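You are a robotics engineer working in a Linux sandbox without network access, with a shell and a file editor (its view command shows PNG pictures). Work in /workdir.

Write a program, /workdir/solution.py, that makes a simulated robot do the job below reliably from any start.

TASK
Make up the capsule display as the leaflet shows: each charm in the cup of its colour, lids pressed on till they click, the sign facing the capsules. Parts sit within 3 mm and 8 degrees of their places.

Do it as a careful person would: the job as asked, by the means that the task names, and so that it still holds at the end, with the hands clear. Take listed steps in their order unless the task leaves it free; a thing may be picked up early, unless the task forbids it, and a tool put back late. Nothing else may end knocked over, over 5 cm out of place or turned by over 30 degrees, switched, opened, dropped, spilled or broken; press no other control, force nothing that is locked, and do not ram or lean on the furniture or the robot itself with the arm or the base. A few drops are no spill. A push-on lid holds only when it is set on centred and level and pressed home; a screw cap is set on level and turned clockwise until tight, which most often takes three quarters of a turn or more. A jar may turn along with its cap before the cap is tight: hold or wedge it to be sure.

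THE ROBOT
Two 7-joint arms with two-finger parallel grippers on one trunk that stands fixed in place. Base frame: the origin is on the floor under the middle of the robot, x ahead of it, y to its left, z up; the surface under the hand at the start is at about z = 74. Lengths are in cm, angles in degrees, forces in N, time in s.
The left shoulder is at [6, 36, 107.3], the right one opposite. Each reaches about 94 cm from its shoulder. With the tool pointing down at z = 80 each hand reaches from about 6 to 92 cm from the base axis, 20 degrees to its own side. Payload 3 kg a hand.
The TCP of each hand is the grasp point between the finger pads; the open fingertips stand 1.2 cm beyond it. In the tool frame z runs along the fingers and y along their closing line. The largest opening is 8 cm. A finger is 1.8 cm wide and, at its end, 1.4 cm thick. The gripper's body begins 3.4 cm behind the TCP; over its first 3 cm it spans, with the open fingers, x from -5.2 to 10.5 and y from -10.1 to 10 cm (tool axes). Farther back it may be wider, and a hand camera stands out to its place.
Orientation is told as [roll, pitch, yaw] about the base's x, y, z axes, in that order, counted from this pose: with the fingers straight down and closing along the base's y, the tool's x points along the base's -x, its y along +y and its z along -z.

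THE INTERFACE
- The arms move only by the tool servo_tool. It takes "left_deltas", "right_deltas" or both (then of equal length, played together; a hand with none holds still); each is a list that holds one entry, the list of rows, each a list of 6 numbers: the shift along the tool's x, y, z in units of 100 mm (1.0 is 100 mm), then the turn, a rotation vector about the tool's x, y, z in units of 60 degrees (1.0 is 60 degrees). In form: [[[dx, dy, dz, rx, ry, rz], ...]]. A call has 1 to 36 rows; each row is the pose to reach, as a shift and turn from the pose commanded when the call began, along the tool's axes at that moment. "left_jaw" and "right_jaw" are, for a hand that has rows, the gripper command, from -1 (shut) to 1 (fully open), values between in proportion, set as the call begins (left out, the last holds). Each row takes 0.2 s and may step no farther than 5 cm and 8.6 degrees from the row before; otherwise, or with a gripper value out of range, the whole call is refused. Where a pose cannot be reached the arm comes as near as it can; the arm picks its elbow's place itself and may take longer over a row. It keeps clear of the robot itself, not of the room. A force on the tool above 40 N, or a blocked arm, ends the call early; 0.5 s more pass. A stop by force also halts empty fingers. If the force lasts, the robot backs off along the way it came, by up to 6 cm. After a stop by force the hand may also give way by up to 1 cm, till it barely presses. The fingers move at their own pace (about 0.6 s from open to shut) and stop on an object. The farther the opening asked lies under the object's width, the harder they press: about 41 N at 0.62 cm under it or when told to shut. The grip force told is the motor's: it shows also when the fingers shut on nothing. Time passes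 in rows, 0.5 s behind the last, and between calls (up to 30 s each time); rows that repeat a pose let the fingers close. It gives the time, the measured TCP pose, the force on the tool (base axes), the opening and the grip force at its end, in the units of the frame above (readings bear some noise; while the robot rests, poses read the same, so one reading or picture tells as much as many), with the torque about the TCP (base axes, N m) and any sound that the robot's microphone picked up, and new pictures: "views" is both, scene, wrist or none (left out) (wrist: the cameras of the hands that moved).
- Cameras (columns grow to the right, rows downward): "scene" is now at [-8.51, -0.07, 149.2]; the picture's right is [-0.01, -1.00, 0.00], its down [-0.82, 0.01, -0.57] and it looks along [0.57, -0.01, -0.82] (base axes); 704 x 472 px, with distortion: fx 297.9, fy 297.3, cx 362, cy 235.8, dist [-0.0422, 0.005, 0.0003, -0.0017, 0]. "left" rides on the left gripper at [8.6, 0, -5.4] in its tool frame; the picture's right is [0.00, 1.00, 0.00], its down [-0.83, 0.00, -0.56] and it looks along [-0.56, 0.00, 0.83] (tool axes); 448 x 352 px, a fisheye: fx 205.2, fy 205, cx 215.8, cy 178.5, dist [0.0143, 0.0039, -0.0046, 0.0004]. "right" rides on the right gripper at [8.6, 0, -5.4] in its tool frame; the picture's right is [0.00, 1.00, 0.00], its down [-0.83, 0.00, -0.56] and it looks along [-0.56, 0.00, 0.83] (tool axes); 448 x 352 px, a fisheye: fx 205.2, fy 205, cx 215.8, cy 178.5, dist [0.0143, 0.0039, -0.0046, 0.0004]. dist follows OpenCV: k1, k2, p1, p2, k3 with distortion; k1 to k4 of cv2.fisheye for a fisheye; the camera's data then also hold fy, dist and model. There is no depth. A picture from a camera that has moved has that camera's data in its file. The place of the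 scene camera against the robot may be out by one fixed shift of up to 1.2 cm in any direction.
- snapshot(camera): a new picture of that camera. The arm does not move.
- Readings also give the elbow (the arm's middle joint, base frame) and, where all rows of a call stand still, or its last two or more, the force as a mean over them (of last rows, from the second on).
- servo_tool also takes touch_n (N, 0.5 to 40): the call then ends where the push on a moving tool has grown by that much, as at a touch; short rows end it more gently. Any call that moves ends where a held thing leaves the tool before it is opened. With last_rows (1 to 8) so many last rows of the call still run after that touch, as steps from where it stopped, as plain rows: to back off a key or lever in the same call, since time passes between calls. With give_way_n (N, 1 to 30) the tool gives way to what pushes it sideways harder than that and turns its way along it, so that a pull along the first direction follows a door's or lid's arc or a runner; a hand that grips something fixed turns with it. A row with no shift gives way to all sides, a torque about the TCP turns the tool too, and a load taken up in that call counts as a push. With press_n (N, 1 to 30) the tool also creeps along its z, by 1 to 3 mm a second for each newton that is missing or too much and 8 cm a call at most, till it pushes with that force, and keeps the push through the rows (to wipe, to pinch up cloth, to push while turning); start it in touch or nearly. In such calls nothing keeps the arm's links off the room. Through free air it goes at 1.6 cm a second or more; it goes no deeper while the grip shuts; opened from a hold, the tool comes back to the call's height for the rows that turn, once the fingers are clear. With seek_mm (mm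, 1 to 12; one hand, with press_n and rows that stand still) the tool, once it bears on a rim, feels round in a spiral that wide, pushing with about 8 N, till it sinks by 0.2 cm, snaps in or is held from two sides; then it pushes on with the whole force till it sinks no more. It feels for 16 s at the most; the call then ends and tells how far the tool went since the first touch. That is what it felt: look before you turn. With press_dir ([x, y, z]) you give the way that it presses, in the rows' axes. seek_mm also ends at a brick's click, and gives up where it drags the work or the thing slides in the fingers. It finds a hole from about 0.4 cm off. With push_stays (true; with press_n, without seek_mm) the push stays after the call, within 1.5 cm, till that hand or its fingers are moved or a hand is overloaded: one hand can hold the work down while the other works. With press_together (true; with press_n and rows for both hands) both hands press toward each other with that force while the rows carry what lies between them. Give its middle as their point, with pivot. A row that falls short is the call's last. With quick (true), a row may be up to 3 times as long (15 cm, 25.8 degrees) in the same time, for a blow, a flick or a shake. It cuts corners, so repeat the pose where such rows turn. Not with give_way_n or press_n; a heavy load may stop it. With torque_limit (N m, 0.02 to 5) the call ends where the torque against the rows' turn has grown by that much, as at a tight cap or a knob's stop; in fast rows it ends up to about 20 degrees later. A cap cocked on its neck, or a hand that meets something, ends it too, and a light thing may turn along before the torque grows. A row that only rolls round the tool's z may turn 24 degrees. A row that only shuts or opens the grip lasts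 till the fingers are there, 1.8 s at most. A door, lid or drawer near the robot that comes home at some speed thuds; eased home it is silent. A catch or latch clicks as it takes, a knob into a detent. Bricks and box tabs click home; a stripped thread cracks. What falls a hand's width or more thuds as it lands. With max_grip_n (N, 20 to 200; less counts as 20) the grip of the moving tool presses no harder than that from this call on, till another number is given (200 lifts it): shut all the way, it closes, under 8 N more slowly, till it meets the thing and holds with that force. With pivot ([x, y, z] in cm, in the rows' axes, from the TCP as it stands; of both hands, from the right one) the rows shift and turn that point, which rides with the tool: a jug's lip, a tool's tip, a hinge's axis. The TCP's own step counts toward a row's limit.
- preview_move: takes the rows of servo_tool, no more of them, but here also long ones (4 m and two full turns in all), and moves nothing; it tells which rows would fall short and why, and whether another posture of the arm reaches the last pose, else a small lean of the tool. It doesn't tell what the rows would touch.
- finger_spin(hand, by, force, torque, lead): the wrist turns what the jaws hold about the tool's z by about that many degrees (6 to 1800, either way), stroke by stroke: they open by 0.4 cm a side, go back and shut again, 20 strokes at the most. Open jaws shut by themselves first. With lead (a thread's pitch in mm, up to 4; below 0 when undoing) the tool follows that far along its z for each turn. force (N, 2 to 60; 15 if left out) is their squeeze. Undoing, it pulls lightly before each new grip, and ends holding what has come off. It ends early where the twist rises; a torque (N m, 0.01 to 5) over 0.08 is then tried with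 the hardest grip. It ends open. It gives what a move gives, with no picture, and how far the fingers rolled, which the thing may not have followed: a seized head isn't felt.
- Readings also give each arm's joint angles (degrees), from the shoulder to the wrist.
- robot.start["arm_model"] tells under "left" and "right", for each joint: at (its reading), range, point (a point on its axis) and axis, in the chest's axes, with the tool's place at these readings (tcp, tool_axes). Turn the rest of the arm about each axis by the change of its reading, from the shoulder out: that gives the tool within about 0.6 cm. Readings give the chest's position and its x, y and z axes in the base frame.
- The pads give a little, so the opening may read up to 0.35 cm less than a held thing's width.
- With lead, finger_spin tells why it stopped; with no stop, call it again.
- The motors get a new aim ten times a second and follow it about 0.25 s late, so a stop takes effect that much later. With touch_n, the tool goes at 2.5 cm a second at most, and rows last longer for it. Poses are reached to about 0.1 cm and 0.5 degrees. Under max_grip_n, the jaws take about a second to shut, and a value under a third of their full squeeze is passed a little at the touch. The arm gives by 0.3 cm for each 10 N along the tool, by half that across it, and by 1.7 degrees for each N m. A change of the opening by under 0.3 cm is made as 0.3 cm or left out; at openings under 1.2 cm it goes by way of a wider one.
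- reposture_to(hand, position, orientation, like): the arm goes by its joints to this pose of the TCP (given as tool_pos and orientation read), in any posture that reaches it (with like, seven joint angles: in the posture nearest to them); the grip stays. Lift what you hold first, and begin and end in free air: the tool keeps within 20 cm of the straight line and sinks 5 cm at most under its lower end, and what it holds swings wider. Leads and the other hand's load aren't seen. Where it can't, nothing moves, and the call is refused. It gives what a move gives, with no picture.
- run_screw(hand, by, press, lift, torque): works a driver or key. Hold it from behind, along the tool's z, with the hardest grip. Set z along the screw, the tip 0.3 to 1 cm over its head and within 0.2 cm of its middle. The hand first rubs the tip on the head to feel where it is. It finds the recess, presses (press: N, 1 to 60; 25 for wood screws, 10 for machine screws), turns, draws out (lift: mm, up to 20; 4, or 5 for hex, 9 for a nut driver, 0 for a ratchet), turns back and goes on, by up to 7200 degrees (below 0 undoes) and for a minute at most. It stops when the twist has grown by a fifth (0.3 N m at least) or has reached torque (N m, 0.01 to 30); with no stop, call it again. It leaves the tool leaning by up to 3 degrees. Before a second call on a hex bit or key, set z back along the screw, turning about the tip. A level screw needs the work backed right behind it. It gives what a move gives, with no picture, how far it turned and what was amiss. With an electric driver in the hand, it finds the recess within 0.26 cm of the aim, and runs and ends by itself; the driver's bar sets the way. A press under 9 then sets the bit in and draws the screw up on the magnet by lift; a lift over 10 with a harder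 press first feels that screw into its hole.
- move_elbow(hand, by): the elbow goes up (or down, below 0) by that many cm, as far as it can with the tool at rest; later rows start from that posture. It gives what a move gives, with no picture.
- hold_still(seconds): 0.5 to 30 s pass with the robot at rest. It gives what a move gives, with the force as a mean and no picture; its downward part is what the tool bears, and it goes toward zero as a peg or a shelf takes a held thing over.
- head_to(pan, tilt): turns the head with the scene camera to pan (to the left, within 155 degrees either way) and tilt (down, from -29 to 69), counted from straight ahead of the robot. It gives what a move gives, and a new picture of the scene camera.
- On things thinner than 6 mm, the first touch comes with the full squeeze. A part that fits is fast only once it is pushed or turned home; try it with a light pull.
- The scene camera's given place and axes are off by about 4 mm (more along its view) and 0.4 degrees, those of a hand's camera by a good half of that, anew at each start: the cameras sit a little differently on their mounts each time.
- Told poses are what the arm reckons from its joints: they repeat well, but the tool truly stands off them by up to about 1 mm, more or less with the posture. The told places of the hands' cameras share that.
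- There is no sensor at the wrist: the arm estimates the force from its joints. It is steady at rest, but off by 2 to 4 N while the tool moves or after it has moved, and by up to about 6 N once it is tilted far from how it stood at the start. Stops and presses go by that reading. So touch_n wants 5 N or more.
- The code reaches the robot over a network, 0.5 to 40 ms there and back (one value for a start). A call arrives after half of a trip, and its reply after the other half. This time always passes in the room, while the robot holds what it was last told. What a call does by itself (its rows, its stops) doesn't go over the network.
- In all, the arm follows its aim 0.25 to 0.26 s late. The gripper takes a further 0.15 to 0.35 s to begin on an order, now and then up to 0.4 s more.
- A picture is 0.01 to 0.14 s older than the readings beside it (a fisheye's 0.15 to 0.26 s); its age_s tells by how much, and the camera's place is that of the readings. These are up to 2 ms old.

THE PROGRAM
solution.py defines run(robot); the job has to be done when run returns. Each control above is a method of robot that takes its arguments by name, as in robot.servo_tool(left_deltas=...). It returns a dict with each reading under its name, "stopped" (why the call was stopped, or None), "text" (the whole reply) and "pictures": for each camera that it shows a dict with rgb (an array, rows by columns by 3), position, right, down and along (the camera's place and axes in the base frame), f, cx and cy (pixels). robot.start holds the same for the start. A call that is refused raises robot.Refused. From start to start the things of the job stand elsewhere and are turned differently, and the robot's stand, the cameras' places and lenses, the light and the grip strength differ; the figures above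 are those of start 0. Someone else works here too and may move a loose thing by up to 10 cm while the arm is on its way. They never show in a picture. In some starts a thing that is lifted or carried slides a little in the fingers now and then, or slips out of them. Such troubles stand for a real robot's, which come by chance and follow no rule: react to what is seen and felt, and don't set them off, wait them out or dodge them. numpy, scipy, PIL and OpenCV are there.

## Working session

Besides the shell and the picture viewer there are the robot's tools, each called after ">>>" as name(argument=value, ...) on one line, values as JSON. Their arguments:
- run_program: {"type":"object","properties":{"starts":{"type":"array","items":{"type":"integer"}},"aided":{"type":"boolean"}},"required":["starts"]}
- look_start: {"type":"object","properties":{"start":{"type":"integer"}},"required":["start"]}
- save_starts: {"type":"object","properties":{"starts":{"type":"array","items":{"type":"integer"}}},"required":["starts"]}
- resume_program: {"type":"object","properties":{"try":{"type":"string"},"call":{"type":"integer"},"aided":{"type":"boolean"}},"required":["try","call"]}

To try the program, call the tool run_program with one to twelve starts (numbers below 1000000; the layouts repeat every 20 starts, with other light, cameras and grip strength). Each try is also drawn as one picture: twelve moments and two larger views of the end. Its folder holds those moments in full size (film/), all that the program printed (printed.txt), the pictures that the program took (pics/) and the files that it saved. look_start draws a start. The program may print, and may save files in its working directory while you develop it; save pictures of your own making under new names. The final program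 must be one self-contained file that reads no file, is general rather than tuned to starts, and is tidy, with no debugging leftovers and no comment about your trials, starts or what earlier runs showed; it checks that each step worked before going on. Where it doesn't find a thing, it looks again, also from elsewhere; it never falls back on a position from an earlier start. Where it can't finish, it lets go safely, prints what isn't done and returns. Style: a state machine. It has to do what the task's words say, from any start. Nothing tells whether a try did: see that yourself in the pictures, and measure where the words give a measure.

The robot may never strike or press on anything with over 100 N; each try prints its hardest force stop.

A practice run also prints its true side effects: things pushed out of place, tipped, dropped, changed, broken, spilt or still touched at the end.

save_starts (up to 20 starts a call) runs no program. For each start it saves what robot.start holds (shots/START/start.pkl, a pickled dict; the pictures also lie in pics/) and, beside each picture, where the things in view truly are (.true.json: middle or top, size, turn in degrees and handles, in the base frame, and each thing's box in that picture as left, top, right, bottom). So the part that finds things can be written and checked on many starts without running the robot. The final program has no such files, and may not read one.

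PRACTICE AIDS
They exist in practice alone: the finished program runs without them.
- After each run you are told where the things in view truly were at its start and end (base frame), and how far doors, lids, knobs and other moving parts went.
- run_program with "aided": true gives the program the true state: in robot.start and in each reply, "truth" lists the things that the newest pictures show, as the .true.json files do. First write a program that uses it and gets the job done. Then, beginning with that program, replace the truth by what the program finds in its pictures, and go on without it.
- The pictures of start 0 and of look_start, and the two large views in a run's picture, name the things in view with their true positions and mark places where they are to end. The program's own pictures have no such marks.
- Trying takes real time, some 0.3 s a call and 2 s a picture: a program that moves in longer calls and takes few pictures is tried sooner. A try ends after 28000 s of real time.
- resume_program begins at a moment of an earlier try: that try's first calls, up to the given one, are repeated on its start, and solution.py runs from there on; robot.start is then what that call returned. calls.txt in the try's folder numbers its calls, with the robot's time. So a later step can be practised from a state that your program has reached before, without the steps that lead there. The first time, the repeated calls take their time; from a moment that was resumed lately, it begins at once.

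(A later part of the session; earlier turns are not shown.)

```bash
cd /workdir && cat src/d2_fit.py src/d3_shapes.py src/e_room.py src/f_arm.py
```

```text
# ---------------------------------------------------------------------------- measuring things
# Mixes of red, green and blue that are high on a thing and low beside it.
MIXES = {"pink": (1.0, -1.0, 0.0), "yellow": (0.7, 0.3, -0.9), "blue": (-1.0, 0.1, 0.8), "green": (-0.4, 1.0, -0.6),
         "teal": (-1.0, 0.7, 0.3), "clear": (-1.2, 3.0, -1.6), "dark": (-0.4, -0.4, -0.2), "bright": (0.4, 0.4, 0.2)}


class Solid:
    """A thing's shape as a stack of rings, and lines marked on it, in its own axes."""

    def __init__(self, rings, colour, marks=()):
        rings = np.array([0 * rings[0] + rings[0].mean(0), *rings, 0 * rings[-1] + rings[-1].mean(0)])
        self.rings, self.colour = rings, colour
        self.along = np.roll(rings, -1, 1) - rings
        self.middles = rings + self.along / 2
        self.normals = unit(np.cross(self.along[:-1] + self.along[1:], np.diff(self.middles, axis=0)))
        self.marks = [(line + (np.roll(line, -1, 0) - line) / 2, np.roll(line, -1, 0) - line, mix) for line, mix in marks]

    def edges(self, eye):
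        """The lines seen from the eye: their points, directions, outward sides and colour mix."""
        lines = [(points, along, np.cross(along, (0, 0, 1.0)), mix) for points, along, mix in self.marks]
        if self.colour:
            facing = np.sum(self.normals * (eye - self.middles[:-1]), -1) > 0
            rim = facing[:-1] != facing[1:]
            outward = self.normals[:-1] + self.normals[1:]
            lines.append((self.middles[1:-1][rim], self.along[1:-1][rim], outward[rim], self.colour))
        return lines


def stacked(outline, profile):
    return [raised(np.asarray(outline) * scale, z) for scale, z in profile]


def polygon(corners, spacing):
    """Evenly spaced points round a polygon."""
    corners = np.asarray(corners, float)
    return np.vstack([np.linspace(a, b, max(1, round(np.linalg.norm(b - a) / spacing)), endpoint=False)
                      for a, b in zip(corners, np.roll(corners, -1, 0))])


def rectangle(half, spacing):
    return polygon(np.array(half) * [(1, -1), (1, 1), (-1, 1), (-1, -1)], spacing)


def well_place(colour):
    return np.array([(COLOURS.index(colour) - 1.5) * WELL_PITCH, WELL_Y])


def block_solid(empty_wells=COLOURS, slot=True):
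    marks = [(raised(well_place(colour) + circle(WELL_R, 40), BLOCK_H), "dark") for colour in empty_wells]
    marks += [(raised(rectangle(SLOT_HALF, 0.3) + (0, SLOT_Y), BLOCK_H), "dark")] * slot
    return Solid(stacked(rectangle(BLOCK_HALF, 0.5), [(1, 0), (1, BLOCK_H)]), "yellow", marks)


def placed(points, pose):
    """Points of a thing in the base frame; a pose is x, y, z, roll, pitch and yaw."""
    return points @ attitude(pose).T + pose[:3]


def attitude(pose):
    return Rotation.from_euler("xyz", pose[3:], degrees=True).as_matrix()


def standing(xy, z, yaw=0.0):
    return np.array([xy[0], xy[1], z, 0.0, 0.0, yaw])


def trace(view, solid, pose, reach):
    """Search across each line of the solid for its edge in the picture."""
    found, steps = [], np.arange(-reach - 1.0, reach + 1.01, 0.5)
    eye = (view.pos - pose[:3]) @ attitude(pose)
    for points, along, outward, mix in solid.edges(eye):
        pixels = view.project(placed(points, pose))
        across = unit(view.project(placed(points + 0.01 * along, pose)) - pixels)[:, ::-1] * (1, -1)
        across *= np.sign(np.sum(across * (view.project(placed(points + 0.01 * outward, pose)) - pixels), 1))[:, None]
        shown = view.shows(placed(points, pose))
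        if not shown.any():
            continue
        points, pixels, across = points[shown], pixels[shown], across[shown]
        levels = view.sample(view.mix(mix), pixels[:, None] + steps[:, None] * across[:, None])
        fall = -ndimage.gaussian_filter1d(levels, max(1.4, reach / 3), axis=1, order=1, mode="nearest")
        rows = np.arange(len(points))
        peak = 2 + np.argmax(fall[:, 2:-2] * (1 - 0.4 * (steps[2:-2] / reach) ** 2), 1)
        before, top, after = fall[rows, peak - 1], fall[rows, peak], fall[rows, peak + 1]
        offset = steps[peak] + 0.5 * np.clip((after - before) / np.maximum(4 * top - 2 * before - 2 * after, 1e-6), -1, 1)
        weight = np.clip(top / max(np.percentile(top, 75), 1.0), 0.0, 1.0)
        found.append(np.c_[points, across, np.sum(pixels * across, 1) + offset, weight, top])
    return np.vstack(found) if found else np.zeros((0, 8))


def fit(views, solid, pose, free=(0, 1), reaches=(12, 6, 3, 2), mount=None):
    """Move a pose, and the camera's mount if given, till the solid's lines lie on the pictures' edges.

    Gives the pose and the share of the lines that then lie on a clear edge.
    """
    pose, free = np.array(pose, float), list(free)

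    def misses(values):
        pose[free] = values[:len(free)]
        if mount is not None:
            mount[:] = values[len(free):]
            for view in views:
                view.remount(mount)
        return np.concatenate([np.sum(view.project(placed(e[:, :3], pose)) * e[:, 3:5], 1) - e[:, 5]
                               for view, e in zip(views, edges)])

    def costs(values, scale):
        miss = misses(values) / scale
        pulls = [] if mount is None else 0.5 * values[len(free):] / MOUNT_SPREAD
        return np.r_[np.sign(miss) * np.sqrt(np.log1p(miss ** 2) * found[:, 6]), pulls]

    for reach in reaches:
        edges = [trace(view, solid, pose, reach) for view in views]
        found = np.vstack(edges)
        if len(found) < 12:
            return pose, 0.0
        start = pose[free] if mount is None else np.r_[pose[free], mount]
        miss = misses(least_squares(costs, start, args=(max(0.6, reach / 4),), x_scale="jac", max_nfev=12, ftol=1e-4).x)
    return pose, float(np.mean((np.abs(miss) < 0.9) & (found[:, 7] > 0.8)))


def best_pose(view, solid, pose, yaws, span, gap=0.12):
    """Of these yaws, and the places within span of the pose, the one where the solid's lines stand out most."""
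    shifts = grid(*[np.linspace(-span, span, 2 * round(span / gap) + 1)] * 2, 0.0)
    best = -np.inf, pose
    for yaw in yaws:
        trial, score = np.r_[pose[:5], yaw], 0.0
        for points, _, outward, mix in solid.edges((view.pos - pose[:3]) @ attitude(trial)):
            step = gap * unit(outward * (1, 1, 0))
            inside, outside = (view.sample(view.mix(mix), view.project(placed(p, trial) + shifts[:, None]))
                               for p in (points - step, points + step))
            score = score + np.cbrt(inside - outside).mean(1)
        if score.max() > best[0]:
            best = score.max(), trial + np.r_[shifts[score.argmax()], 0, 0, 0]
    return best[1]


def heart_outline():
    t = -np.linspace(0, 2 * np.pi, 64, endpoint=False)
    y = 13 * np.cos(t) - 5 * np.cos(2 * t) - 2 * np.cos(3 * t) - np.cos(4 * t)
    return 0.075 * np.c_[16 * np.sin(t) ** 3, y + 1.3]


def bear_outline():
    angle = np.arange(0, 360, 6.0)
    return heading(angle) * (1.0 + 0.38 * np.exp(-((np.abs(angle - 90) - 39) / 12.0) ** 2))[:, None]


def star_outline():
    return polygon(heading(90 + 36.0 * np.arange(10)) * np.tile([1.25, 0.58], 5)[:, None], 0.12)


def dice_outline():
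    return polygon(np.vstack([turned([(0.85, -0.57), (0.85, 0.57)], 90 * k) for k in range(4)]), 0.12)


BEVELLED = [(0.92, 0.0), (1.0, 0.12), (1.0, 1.18), (0.92, 1.3)]
CHARMS = {
    "pink": Solid(stacked(heart_outline(), BEVELLED), "pink"),
    "yellow": Solid(stacked(star_outline(), BEVELLED), "yellow"),
    "blue": Solid(stacked(dice_outline(), [(0.72, 0.0), (1.0, 0.28), (1.0, 1.42), (0.72, 1.7)]), "blue"),
    "green": Solid(stacked(bear_outline(), BEVELLED), "green"),
}
CUP_PROFILE = [(1.8, 0.0), (2.14, 0.4), (2.33, 1.1), (2.36, 2.1), (2.12, 2.62), (2.05, 2.7)]
CUPS = {colour: Solid(stacked(circle(1.0, 60), CUP_PROFILE), colour) for colour in COLOURS}
LID_PROFILE = [(2.35, 0.0), (2.38, 0.7), (2.2, 1.4), (1.85, 2.1), (1.0, 2.52), (0.3, 2.6)]
LID = Solid(stacked(circle(1.0, 60), LID_PROFILE), "clear")
LID_RING = Solid(stacked(circle(1.0, 60), LID_PROFILE), None, [(raised(circle(2.33, 60), 0.6), "clear")])
SIGN = Solid([np.insert(rectangle((4.85, SIGN_H / 2), 0.25) + (0, SIGN_H / 2), 1, y, axis=1)
              for y in (SIGN_HALF[1], -SIGN_HALF[1])], "teal")
MOUTH = Solid(stacked(circle(1.0, 60), CUP_PROFILE), None, [(raised(circle(1.81, 60), CUP_H - 0.1), "dark")])
EYELETS = {"yellow": (5, 1.31), "blue": (4, 1.07)}   # charms that only their eyelet gives a front: sides, its place


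def measure_charm(view, colour, xy, z):
    """A charm's pose, its y towards the eyelet, and the quality of the fit."""
    pose = best_pose(view, CHARMS[colour], standing(xy, z), np.arange(0, 360, 9.0), 0.6)
    pose, quality = fit([view], CHARMS[colour], pose, (0, 1, 5), (4, 2))
    if colour in EYELETS:
        sides, place = EYELETS[colour]
        ring = raised((0, place) + 0.21 * heading(np.arange(0, 181, 15.0)), 0.7)
        poses = [pose + (0, 0, 0, 0, 0, 360.0 * k / sides) for k in range(sides)]
        gold = [-view.sample(view.tint, view.project(placed(ring, p)))[:, 1].mean() for p in poses]
        pose = poses[np.argmax(gold)]
    return pose, quality


# ---------------------------------------------------------------------------- clearance
@dataclass
class Prism:
    """An upright obstacle: a rectangle with rounded corners; with a rise, a ramp up along its y."""
    xy: np.ndarray
    top: float
    yaw: float = 0.0
    half: tuple = (0.0, 0.0)
    radius: float = 0.0
    rise: float = 0.0

    def distance(self, xy):
        beyond = np.abs(turned(np.asarray(xy) - self.xy, -self.yaw)) - self.half
        return np.linalg.norm(np.maximum(beyond, 0), axis=-1) + np.minimum(beyond.max(-1), 0) - self.radius

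    def corners(self, margin):
        half = np.array(self.half) + self.radius + margin
        xy = self.xy + turned(half * [(1, 1), (1, -1), (-1, -1), (-1, 1)], self.yaw)
        return np.vstack([raised(xy, TABLE_Z), raised(xy, self.top_at(xy, margin))])

    def height(self, xy, margin):
        return np.where(self.distance(xy) <= margin, self.top_at(xy, margin), TABLE_Z)

    def top_at(self, xy, margin):
        into = turned(xy - self.xy, -self.yaw)[..., 1] + self.half[1] + margin
        return np.minimum(self.top, TABLE_Z + self.rise * into) if self.rise else self.top


class Relief:
    """The height of the table and of what stands on it, everything widened by a margin."""
    CELL, CORNER, SHAPE = 0.2, np.array([0.0, -90.0]), np.array([600, 900])

    def __init__(self, prisms, margin):
        self.map = np.full(self.SHAPE, TABLE_Z, np.float32)
        for prism in prisms:
            span = np.hypot(*prism.half) + prism.radius + margin + self.CELL
            (i0, j0), (i1, j1) = self._cell(prism.xy - span), self._cell(prism.xy + span)
            xy = np.moveaxis(np.mgrid[i0:i1, j0:j1], 0, -1) * self.CELL + self.CORNER
            self.map[i0:i1, j0:j1] = np.maximum(self.map[i0:i1, j0:j1], prism.height(xy, margin))

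    def _cell(self, xy):
        return np.clip(np.rint((xy - self.CORNER) / self.CELL).astype(int), 0, self.SHAPE - 1)

    def at(self, xy):
        cell = self._cell(np.asarray(xy, float))
        return self.map[cell[..., 0], cell[..., 1]]

    def lowest(self, shape, xy, yaw):
        """The lowest height of the TCP at which a hand of this shape stays clear."""
        return (self.at(spread(shape, xy, yaw)) - shape[:, 2]).max(-1)


def spread(shape, xy, yaw):
    return np.asarray(xy, float)[..., None, :] + turned(shape[:, :2], np.asarray(yaw, float)[..., None])


def hand_shape(width, pitch=0.0):
    """Points on the underside of a hand at zero yaw, from its TCP."""
    half, across = width / 2, (-0.9, 0.0, 0.9)
    finger = np.vstack([grid(across, half + np.array([0.0, 0.7, 1.4]), TIP), grid(across, [half + 1.8], -0.9),
                        grid(across, [half + 2.2], -1.5), grid((-1.1, 0.0, 1.1), [half + 2.6], -2.0)])
    body = [grid(np.linspace(-2.2, 2.2, n), np.linspace(-10.2, 10.2, 18), z) for n, z in ((5, -3.4), (2, -7.0))]
    plug = [grid((-5.2, -4.1, -3.0), (-1.8, -0.6, 0.6, 1.8), z) for z in (-4.1, -7.0)]
    camera = grid(np.linspace(3.0, 11.0, 8), (-1.8, -0.6, 0.6, 1.8), -4.4)
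    wrist = [raised(circle(6.0, 16), z) for z in (-9.5, -15.0, -22.0)]
    return np.vstack([finger, finger * (1, -1, 1), *body, *plug, camera, *wrist]) @ tool_axes(0.0, pitch).T


def room_left(prisms, shape, xy, yaw, z):
    """The level distance, up to ROOM, between a hand and whatever reaches up to it."""
    points, level = spread(shape, xy, yaw), z + shape[:, 2] - 0.25
    room = np.full(points.shape[:-2], ROOM if level.min() > TABLE_Z - 0.15 else -1.0)
    for prism in prisms:
        low = level < prism.top
        if low.any() and prism.distance(xy).min() < 25.0:
            gap = prism.distance(points[..., low, :])
            if prism.rise:
                gap = np.maximum(gap, (level[low] - prism.top_at(points[..., low, :], 0.0)) / prism.rise)
            room = np.minimum(room, gap.min(-1))
    return room


# ---------------------------------------------------------------------------- the arms
class Setback(Exception):
    """A step did not go as planned."""


class Arm:
    """One arm: its readings, the pose it was last told to take, and moves in the base frame."""

    def __init__(self, robot, side, readings):
        self.robot, self.side, self.readings = robot, side, readings
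        model = robot.start["arm_model"][side]
        chest = np.array(readings["chest position"], float)
        self.shoulder = (chest + np.array(model["point"][0]) @ np.array(readings["chest axes"]))[:2]
        self.handed = -np.sign(model["axis"][-1][2])
        self.wrist_range = np.sort(-self.handed * np.array(model["range"][-1], float))
        self.aim = self.pos, self.axes
        self.mount = np.zeros(6)
        self.home = np.array(HOME) * (1, np.sign(self.shoulder[1]), 1)
        self.heard = ""

    def reading(self, name):
        return self.readings[f"{self.side}_{name}"]

    @property
    def pos(self):
        return np.array(self.reading("tool_pos"), float)

    @property
    def axes(self):
        return Rotation.from_euler("xyz", self.reading("orientation"), degrees=True).as_matrix() @ TOOL_DOWN

    @property
    def width(self):
        return float(self.reading("grip_width"))

    @property
    def yaw(self):
        """The yaw aimed at, counted on past a half turn as the wrist joint has it."""
        closing = self.aim[1][:, 1]
        yaw = math.degrees(math.atan2(-closing[0], closing[1]))
        by_joint = self.bearing(self.pos[:2]) - self.handed * self.reading("joint angles")[-1]
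        return float(by_joint + wrap(yaw - by_joint))

    @property
    def pitch(self):
        return math.degrees(math.asin(np.clip(self.aim[1][2, 0], -1, 1)))

    @property
    def twisted(self):
        """Whether the elbow has wandered out of the arm's upright plane."""
        joints = self.reading("joint angles")
        return max(abs(joints[2]), abs(joints[4])) > 25.0

    def bearing(self, xy):
        d = np.asarray(xy) - self.shoulder
        return np.degrees(np.arctan2(d[..., 1], d[..., 0]))

    def span(self, xy):
        return np.linalg.norm(np.asarray(xy) - self.shoulder, axis=-1)

    def at_span(self, xy, least, most):
        """The nearest places that lie within these distances of the shoulder."""
        return self.shoulder + heading(self.bearing(xy)) * np.clip(self.span(xy), least, most)[..., None]

    def reaches(self, xy, spare=0.0):
        return (self.span(xy) >= REACH[0] + spare) & (self.span(xy) <= REACH[1] - spare)

    def strain(self, xy):
        return 0.03 * np.maximum(self.span(xy) - 62.0, 0.0) + 0.1 * np.maximum(CRAMPED - self.span(xy), 0.0)

    def turns_to(self, xy, yaw, spare=10.0):
        twist, spare = yaw - self.bearing(xy), spare + 60.0 * (self.span(xy) < CRAMPED - 2.0)
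        return (twist >= self.wrist_range[0] + spare) & (twist <= self.wrist_range[1] - spare)

    def yaws_like(self, xy, yaw):
        """The ways of the wrist to give the hand this yaw at this place."""
        return [y for y in wrap(yaw) + np.array([-360, 0, 360]) if self.reaches(xy) and self.turns_to(xy, y)]

    def follow(self, poses, step=4.5, turn=8.0, hold=0, width=None, **options):
        """Go through the poses (place, axes) on straight lines; tell whether an expected touch ended the move."""
        rows, (pos, axes) = [], self.aim
        for goal, goal_axes in poses:
            shift = np.asarray(goal, float) - pos
            twist = Rotation.from_matrix(goal_axes @ axes.T).as_rotvec(degrees=True)
            count = max(1, math.ceil(max(np.linalg.norm(shift) / step, np.linalg.norm(twist) / turn) - 1e-6))
            rows += [(pos + shift * k / count, spin(twist * k / count) @ axes) for k in range(1, count + 1)]
            pos, axes = rows[-1]
        rows += rows[-1:] * hold
        if width is not None:
            options[f"{self.side}_jaw"] = float(np.clip(width / 4.0 - 1.0, -1.0, 1.0))
        return any(self._play(rows[first:first + 36], options) for first in range(0, len(rows), 36))

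    def _play(self, rows, options):
        pos, axes = self.aim
        deltas = [[*(axes.T @ (p - pos) / 10.0), *(Rotation.from_matrix(axes.T @ a).as_rotvec(degrees=True) / 60.0)]
                  for p, a in rows]
        reply = self.robot.servo_tool(**{f"{self.side}_deltas": [np.array(deltas).tolist()]}, **options)
        self._take(reply, *rows[-1])
        stopped = reply["stopped"] or ""
        if "as was asked" in stopped or "seek_mm" in options:
            return True
        if stopped or ("out of reach" in reply["text"] and np.linalg.norm(rows[-1][0] - self.pos) > 0.3):
            raise Setback(stopped or "the arm fell short")
        return False

    def _take(self, reply, pos, axes):
        """Take in a reply. Where the arm is not where it was aimed, it has been given a new aim."""
        self.readings.update(reply)
        self.heard += str(reply.get("heard", ""))
        astray = Rotation.from_matrix(axes.T @ self.axes).magnitude() > math.radians(1.2)
        self.aim = np.where(np.abs(pos - self.pos) > 0.14, self.pos, pos), self.axes if astray else axes

    def straighten(self):
        """At home, bring the joints back to their plain posture."""
        reply = self.robot.reposture_to(hand=self.side, position=self.home.tolist(), orientation=[0.0, 0.0, 0.0],
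                                        like=HOME_JOINTS)
        self._take(reply, self.home, TOOL_DOWN)

    def go(self, pos, axes=None, **options):
        return self.follow([(pos, self.aim[1] if axes is None else axes)], **options)

    def shift(self, by, **options):
        return self.go(self.aim[0] + by, **options)

    def stay(self, rows, **options):
        return self.follow([self.aim], hold=rows - 1, **options)

    def look(self):
        picture = self.robot.snapshot(camera=self.side)["pictures"][self.side]
        return View(picture, (self.pos, self.axes, self.width)).remount(self.mount)

    def way(self, corners, yaw, spacing):
        """Places and yaws at even steps along a broken line; the wrist turns evenly on the way."""
        corners = np.array([self.aim[0][:2], *corners])
        run = np.r_[0, np.cumsum(np.linalg.norm(np.diff(corners, axis=0), axis=1) + 1e-6)]
        share = np.linspace(0, 1, 2 + int(max(run[-1] / spacing, abs(yaw - self.yaw) / 7.0)))
        xy = np.column_stack([np.interp(share * run[-1], run, corners[:, k]) for k in (0, 1)])
        xy = self.at_span(xy, min(CRAMPED, *self.span(corners[[0, -1]])), np.inf)
        twists = np.array([self.yaw, yaw]) - self.bearing(corners[[0, -1]])
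        return xy, self.bearing(xy) + np.interp(share, (0, 1), twists)

    def travel(self, corners, yaw, z, relief, shape, floor, spacing, pitch=0.0, **options):
        """Rise, follow a broken line just above the relief but no lower than floor, and sink to z."""
        xy, yaws = self.way(corners, yaw, spacing)
        heights = ndimage.maximum_filter1d(np.maximum(relief.lowest(shape, xy, yaws) + CLEAR, floor), 3)
        heights = np.maximum(heights, np.minimum(np.linspace(self.aim[0][2], z, len(xy)), max(self.aim[0][2], z)))
        steps = np.arange(len(xy))
        heights = (heights - spacing * np.abs(steps[:, None] - steps)).max(1)
        pitches = np.linspace(self.pitch, pitch, len(xy))
        poses = [(raised(*place), tool_axes(*turn)) for place, turn in zip(zip(xy, heights), zip(yaws, pitches))]
        poses = poses[:1] + poses + poses[-1:] + [(raised(xy[-1], z), poses[-1][1])]
        return self.follow(poses, step=1.45 * spacing, hold=1, **options)
```

```bash
cd /workdir && cat src/g_bench.py src/h_grips.py
```

```text
# ---------------------------------------------------------------------------- what is known of the table
@dataclass(eq=False)
class Part:
    """A loose part, where it was last seen, by how much that may be out, and how it lies."""
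    kind: str
    colour: str
    xy: np.ndarray
    yaw: float = 0.0
    z: float = TABLE_Z
    doubt: float = 0.0
    lie: str = "upright"        # or "inverted", "tipped" (a quarter turn over) or "askew"

    @property
    def pose(self):
        return standing(self.xy, self.z, self.yaw)

    @property
    def radius(self):
        return {"sign": SIGN_HALF[0], "charm": 1.3}.get(self.kind, LID_R)

    @property
    def height(self):
        if self.lie in ("tipped", "askew") and self.kind != "sign":
            return 2.0 * self.radius
        return {"cup": CUP_H, "lid": LID_H, "sign": SIGN_H}.get(self.kind, 1.7 if self.colour == "blue" else 1.3)

    def prism(self):
        if self.kind == "sign":
            return Prism(self.xy, self.z + SIGN_H, self.yaw, SIGN_HALF, self.doubt + 0.15)
        return Prism(self.xy, self.z + self.height, radius=self.radius + self.doubt)

    def underside(self):
        """Points round the part's foot, in its own axes."""
        if self.kind == "sign":
            return grid(np.linspace(-5, 5, 9), [0.0], 0.0)
        return raised(np.vstack([circle(self.radius, 12), [(0, 0)]]), -1.5 * (self.lie == "askew"))


class Bench:
    """The block, what is already in it, the loose parts and all that must not be touched."""

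    def __init__(self):
        self.block = self.rest = self.top = None
        self.fixtures, self.loose, self.placed = [], [], set()
        self.block_lost = False

    def seat(self, kind, colour):
        """The pose in which a part is to end, z at its foot."""
        if kind == "sign":
            return standing(placed(np.array([0, SLOT_Y, 0]), self.block), SLOT_Z, self.block[5])
        return standing(placed(raised(well_place(colour), 0.0), self.block), SEAT_Z[kind], self.block[5])

    def contents(self, but=None):
        """What is in the block, apart from the capsule of one colour."""
        seats = [(kind, colour, self.seat(kind, colour)) for kind, colour in sorted(self.placed) if colour != but]
        return [Part(kind, colour, pose[:2], pose[5], pose[2]).prism() for kind, colour, pose in seats]

    def furniture(self):
        block = [] if self.block is None else [Prism(self.block[:2], BLOCK_Z, self.block[5], BLOCK_HALF)]
        return self.fixtures + block + [self.rest] * (self.rest is not None)

    def prisms(self, without=None, but=None):
        return self.furniture() + self.contents(but) + [part.prism() for part in self.loose if part is not without]

    def find(self, kind, colour):
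        """The loose parts that may be the one wanted, likeliest first."""
        parts = [part for part in self.loose if part.kind == kind and part.colour in (colour, None)]
        return sorted(parts, key=lambda part: part.doubt + np.linalg.norm(part.xy - self.block[:2]) / 15.0)

    def ground(self, kind, xy):
        """The height at which a part of this kind comes to rest here."""
        for colour in COLOURS:
            off = np.linalg.norm(xy - self.seat("cup", colour)[:2])
            if off < 2.0 and ("cup", colour) in self.placed:
                return SEAT_Z["lid"]
            if off < (0.5 if kind == "cup" else 0.0):
                return WELL_Z
        return BLOCK_Z if self.furniture()[len(self.fixtures)].distance(xy) < 0.0 else TABLE_Z

    def on_table(self, xy):
        return self.top[0].at(self.top[1], np.asarray(xy, float))

    def note_table(self, view):
        """Take the table's extent and the things of other work from a view of the head."""
        plan = Plan(view, TABLE_Z)
        bare = plan.opened(plan.table & (plan.light > 0.72 * np.median(plan.light[plan.table])), 0.7)
        bare |= covered(plan, self.furniture()[len(self.fixtures):])
        top = ndimage.binary_fill_holes(max(plan.blobs(plan.grown(bare, 0.5), 1.0), key=plan.area))
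        self.top = plan, ~plan.grown(~top, 4.0)
        self.fixtures, self.loose = spot_leaflets(view, self.block[:2]) + spot_trays(view), []
        self.note(view)

    def note_sign(self, view, doubt):
        if ("sign", "teal") in self.placed:
            return
        known = self.find("sign", "teal")
        sign = spot_sign(view, self.fixtures)
        if sign and not (known and np.linalg.norm(sign.xy - known[0].xy) < 2.5):
            sign.z, sign.doubt = TABLE_Z + REST_SEAT, doubt
            self.loose = [part for part in self.loose if part.kind != "sign"] + [sign]
            self.rest = Prism(sign.xy, TABLE_Z + REST_H, sign.yaw, REST_HALF, doubt)

    def note(self, view):
        """Bring the loose parts up to date: forget those whose place is bare, and add what shows."""
        self.note_sign(view, 0.8)
        plan = Plan(view, TABLE_Z + 1.1)
        bare = plan.table & (plan.greyness < 0.035)
        self.loose = [part for part in self.loose if part.kind == "sign"
                      or not plan.at(bare, part.xy + np.vstack([circle(0.4, 6), circle(0.8 + part.doubt, 12)])).all()]
        signs = [part.prism() for part in self.find("sign", "teal")]
        for new in spot_parts(plan, self.furniture() + self.contents() + signs):
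            new.doubt = 1.0 if view.tool is None else 0.2 + 0.5 * float(plan.at(plan.slant, new.xy))
            if np.linalg.norm(new.xy - self.block[:2]) > KIT_RADIUS:
                continue
            same = [old for old in self.loose if old.colour == new.colour and np.linalg.norm(old.xy - new.xy) < 2.8]
            if not any(old.doubt < new.doubt and np.linalg.norm(old.xy - new.xy) < 0.5 + new.doubt for old in same):
                self.loose = [old for old in self.loose if old not in same] + [new]


def bare_at(view, part):
    """Whether a picture shows bare table where a part is thought to be."""
    points = raised(part.xy + np.vstack([circle(0.3, 6), circle(0.6, 8)]), part.z + min(part.height, 1.5) / 2)
    tint = view.sample(view.tint, view.project(points)).mean(0)
    DBG('bare', tint)  #DBG
    return np.linalg.norm(tint) < 0.065 and -tint.sum() < 0.035


def examine(view, part, bench):
    """Fit a loose part's pose in a picture from above and find how it lies; tell whether it is there."""
    if part.kind == "charm":
        pose, quality = measure_charm(view, part.colour, part.xy, part.z)
    elif part.kind == "sign":
        pose, quality = fit([view], SIGN, part.pose, (0, 1, 5), (16, 8, 4, 2))
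    elif part.kind == "lid":
        pose, quality = fit([view], LID_RING, part.pose, (0, 1), (14, 6, 3, 2))
    else:
        pose = fit([view], CUPS[part.colour], part.pose, (0, 1), (14, 6))[0]
        pose, quality = fit([view], MOUTH, best_pose(view, MOUTH, pose, [0.0], 0.36), (0, 1), (3, 2))
    DBG('measure', part.kind, pose, quality)  #DBG
    if quality > 0.45:
        part.xy, part.yaw, part.doubt = pose[:2], pose[5], 0.0
    return quality > 0.45


# ---------------------------------------------------------------------------- planning a pick and place
@dataclass(eq=False)
class Grip:
    """A way to hold a part from above: the hand's yaw and the TCP's place in the part's axes."""
    yaw: float
    xy: tuple
    height: float
    width: float
    force: float = 20.0
    penalty: float = 0.0
    pitch: float = 0.0
    play: float = 1.5

    def tcp(self, pose):
        return raised(pose[:2] + turned(self.xy, pose[5]), pose[2] + self.height)

    def load(self, part):
        """The held part's underside, from the TCP of a hand at zero yaw."""
        points = part.underside() - raised(self.xy, self.height)
        return raised(turned(points[:, :2], -self.yaw), points[:, 2])


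def sure_grips(kind, colour):
    """Grips in which a part lies square and at a known place."""
    if kind == "cup":
        return [Grip(yaw, (0, 0), 2.7, 4.7) for yaw in range(0, 360, 10)]
    if kind == "lid":
        return [Grip(yaw, (0, 0), 1.45, 4.7, 30.0) for yaw in range(0, 360, 10)]
    if kind == "sign":
        return [Grip(yaw, (0, 0), SIGN_H - 2.6, 0.3, 60.0, play=2.2) for yaw in (0, 180)]
    if colour == "blue":
        return [Grip(yaw, (0, 0), 2.1, 1.7) for yaw in range(0, 360, 90)]
    if colour == "yellow":
        return [Grip(yaw + flip, turned((0, 0.12), yaw), 1.9, 2.26) for yaw in range(0, 360, 72) for flip in (0, 180)]
    if colour == "pink":
        return [Grip(yaw, (0, -0.09), 1.9, 2.17) for yaw in (0, 180)]
    return [Grip(yaw, (0, 0.1), 1.9, 2.0) for yaw in (90, 270)]


def rough_grips(part):
    """Grips good enough to take a part out of a tight place or to turn it over."""
    width, yaws = 2.4 if part.kind == "charm" else 4.7, range(0, 360, 90 if part.kind == "charm" else 10)
    if part.lie == "inverted":
        return [Grip(yaw, (0, 0), {"cup": 2.2, "lid": 2.6, "charm": 1.9}[part.kind], width) for yaw in yaws]
    if part.lie == "tipped":
        return [Grip(yaw, (0, 0), 1.75 if part.kind == "charm" else 2.6, width, pitch=-20.0) for yaw in (90, 270)]
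    height = 2.7 if part.kind == "cup" else 1.75
    grips = [Grip(yaw, (0, 0), height, width, 20.0, 0.3 + abs(pitch) / 60.0, pitch, 1.1)
             for pitch in (0, -15, 18, 36) for yaw in range(0, 360, 10)]
    return grips + sure_grips(part.kind, part.colour) * (part.lie == "upright")


@dataclass
class Stance:
    """One pose of a hand at a part, and how good it is."""
    arm: Arm
    grip: Grip
    yaw: float
    room: float
    merit: float


def stances(arm, pose, grips, prisms, play=None):
    found = []
    for grip in grips:
        tcp = grip.tcp(pose)
        yaws = arm.yaws_like(tcp[:2], pose[5] + grip.yaw)
        if yaws:
            shape = hand_shape(grip.width + (grip.play if play is None else play), grip.pitch)
            room = float(room_left(prisms, shape, tcp[:2], yaws[0], tcp[2]))
            found += [Stance(arm, grip, yaw, room, -grip.penalty - arm.strain(tcp[:2]) - abs(yaw) / 900.0) for yaw in yaws]
    return found


@dataclass
class Move:
    pick: Stance
    put: Stance
    spot: np.ndarray = None     # where on the table the part is set down, if it does not go to its place

    @property
    def room(self):
        return min(self.pick.room, self.put.room)

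    @property
    def merit(self):
        return self.room + self.pick.merit + self.put.merit - abs(self.put.yaw - self.pick.yaw) / 500.0


def direct_move(bench, arms, part, colour):
    """The best move that takes an upright part straight to its place."""
    seat, grips = bench.seat(part.kind, colour), sure_grips(part.kind, colour)
    if part.kind == "charm":
        seat[2] = WELL_Z + CUP_H + TIP - grips[0].height
    moves = []
    for arm in arms:
        picks = stances(arm, part.pose, grips, bench.prisms(without=part))
        puts = stances(arm, seat, grips, bench.prisms(without=part, but=colour), play=0.8)
        moves += [Move(pick, put) for pick in picks for put in puts if part.kind in ("cup", "lid") or pick.grip is put.grip]
    return max(moves, key=lambda move: move.merit, default=None)


def staged_move(bench, arms, part, colour):
    """The best move to a free spot of the table; on the way it turns over a part that needs it."""
    prisms, seat = bench.prisms(without=part), bench.seat(part.kind, colour)
    picks = [pick for arm in arms for pick in stances(arm, part.pose, rough_grips(part), prisms)]
    if not picks:
        return None
    pick = max(picks, key=lambda stance: stance.room + stance.merit)
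    arm, grip, near = pick.arm, pick.grip, part.xy
    if part.lie == "inverted":
        arm, near = next(other for other in arms if other is not arm), MEETING[:2]
        grip = replace(grip, height=sure_grips(part.kind, colour)[0].height)
    elif part.lie == "tipped":
        grip = replace(grip, pitch=45.0, height=1.7)
    spots = grid(np.arange(26, 76, 1.5), np.arange(-50, 50, 1.5), 0)[:, :2]
    spots = spots[bench.on_table(spots) & arm.reaches(spots, 3.0)
                  & np.any([other.reaches(spots, 3.0) for other in arms if other.reaches(seat[:2])], 0)]
    free = np.min([p.distance(spots) / (8.0 if p.top < TABLE_Z + 3.0 else 13.0) for p in prisms], 0)
    cost = np.linalg.norm(spots - near, axis=1) / 150.0 + arm.strain(spots) / 2.0 - np.minimum(free, 1.0)
    moves = []
    for spot in spots[np.argsort(cost)[:6]]:
        for turn in range(-150, 181, 30):
            pose = standing(spot, TABLE_Z, part.yaw + turn)
            moves += [Move(pick, put, pose) for put in stances(arm, pose, [grip], prisms)]
    return max(moves, key=lambda move: move.put.room + move.merit, default=None)


def plan_move(bench, arms, part, colour):
    direct = direct_move(bench, arms, part, colour) if part.lie == "upright" else None
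    if part.kind == "sign" or (direct and direct.room > 0.7):
        return direct
    staged = staged_move(bench, arms, part, colour)
    return direct if direct and (not staged or direct.room > staged.room - 0.3) else staged


def carrying_line(bench, arm, goal, radius):
    """A short way for a load of this radius that leads over the bare table and round other things."""
    start = arm.aim[0][:2]
    corner = np.minimum(start, goal) - 18.0
    cells = np.indices((np.maximum(start, goal) + 18.0 - corner).astype(int))
    xy, index = corner + cells.reshape(2, -1).T, np.arange(cells[0].size).reshape(cells[0].shape)
    cost = 1.0 + 4.0 * ~bench.on_table(xy) + 50.0 * ~arm.reaches(xy, -1.0) + 3.0 * arm.strain(xy)
    for prism in bench.prisms():
        near = np.interp(prism.distance(xy) - radius, (0.0, 1.0, 3.0), (1.0, 0.5, 0.0))
        cost += near * min(prism.top - TABLE_Z, 8.0) * (1.5 if prism.half == BLOCK_HALF else 4.0)
    pairs = [(index[1:], index[:-1]), (index[:, 1:], index[:, :-1]),
             (index[1:, 1:], index[:-1, :-1]), (index[1:, :-1], index[:-1, 1:])]
    one, other = (np.concatenate([pair[k].ravel() for pair in pairs]) for k in (0, 1))
    weights = (cost[one] + cost[other]) * np.linalg.norm(xy[one] - xy[other], axis=1)
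    first, last = (np.linalg.norm(xy - end, axis=1).argmin() for end in (start, goal))
    onward = dijkstra(sparse.csr_matrix((weights, (one, other)), (len(xy),) * 2), False, last, True)[1]
    line = [first]
    while line[-1] != last:
        line.append(onward[line[-1]])
    return [*ndimage.gaussian_filter1d(xy[line], 1.5, axis=0, mode="nearest")[2:-2], goal]
```

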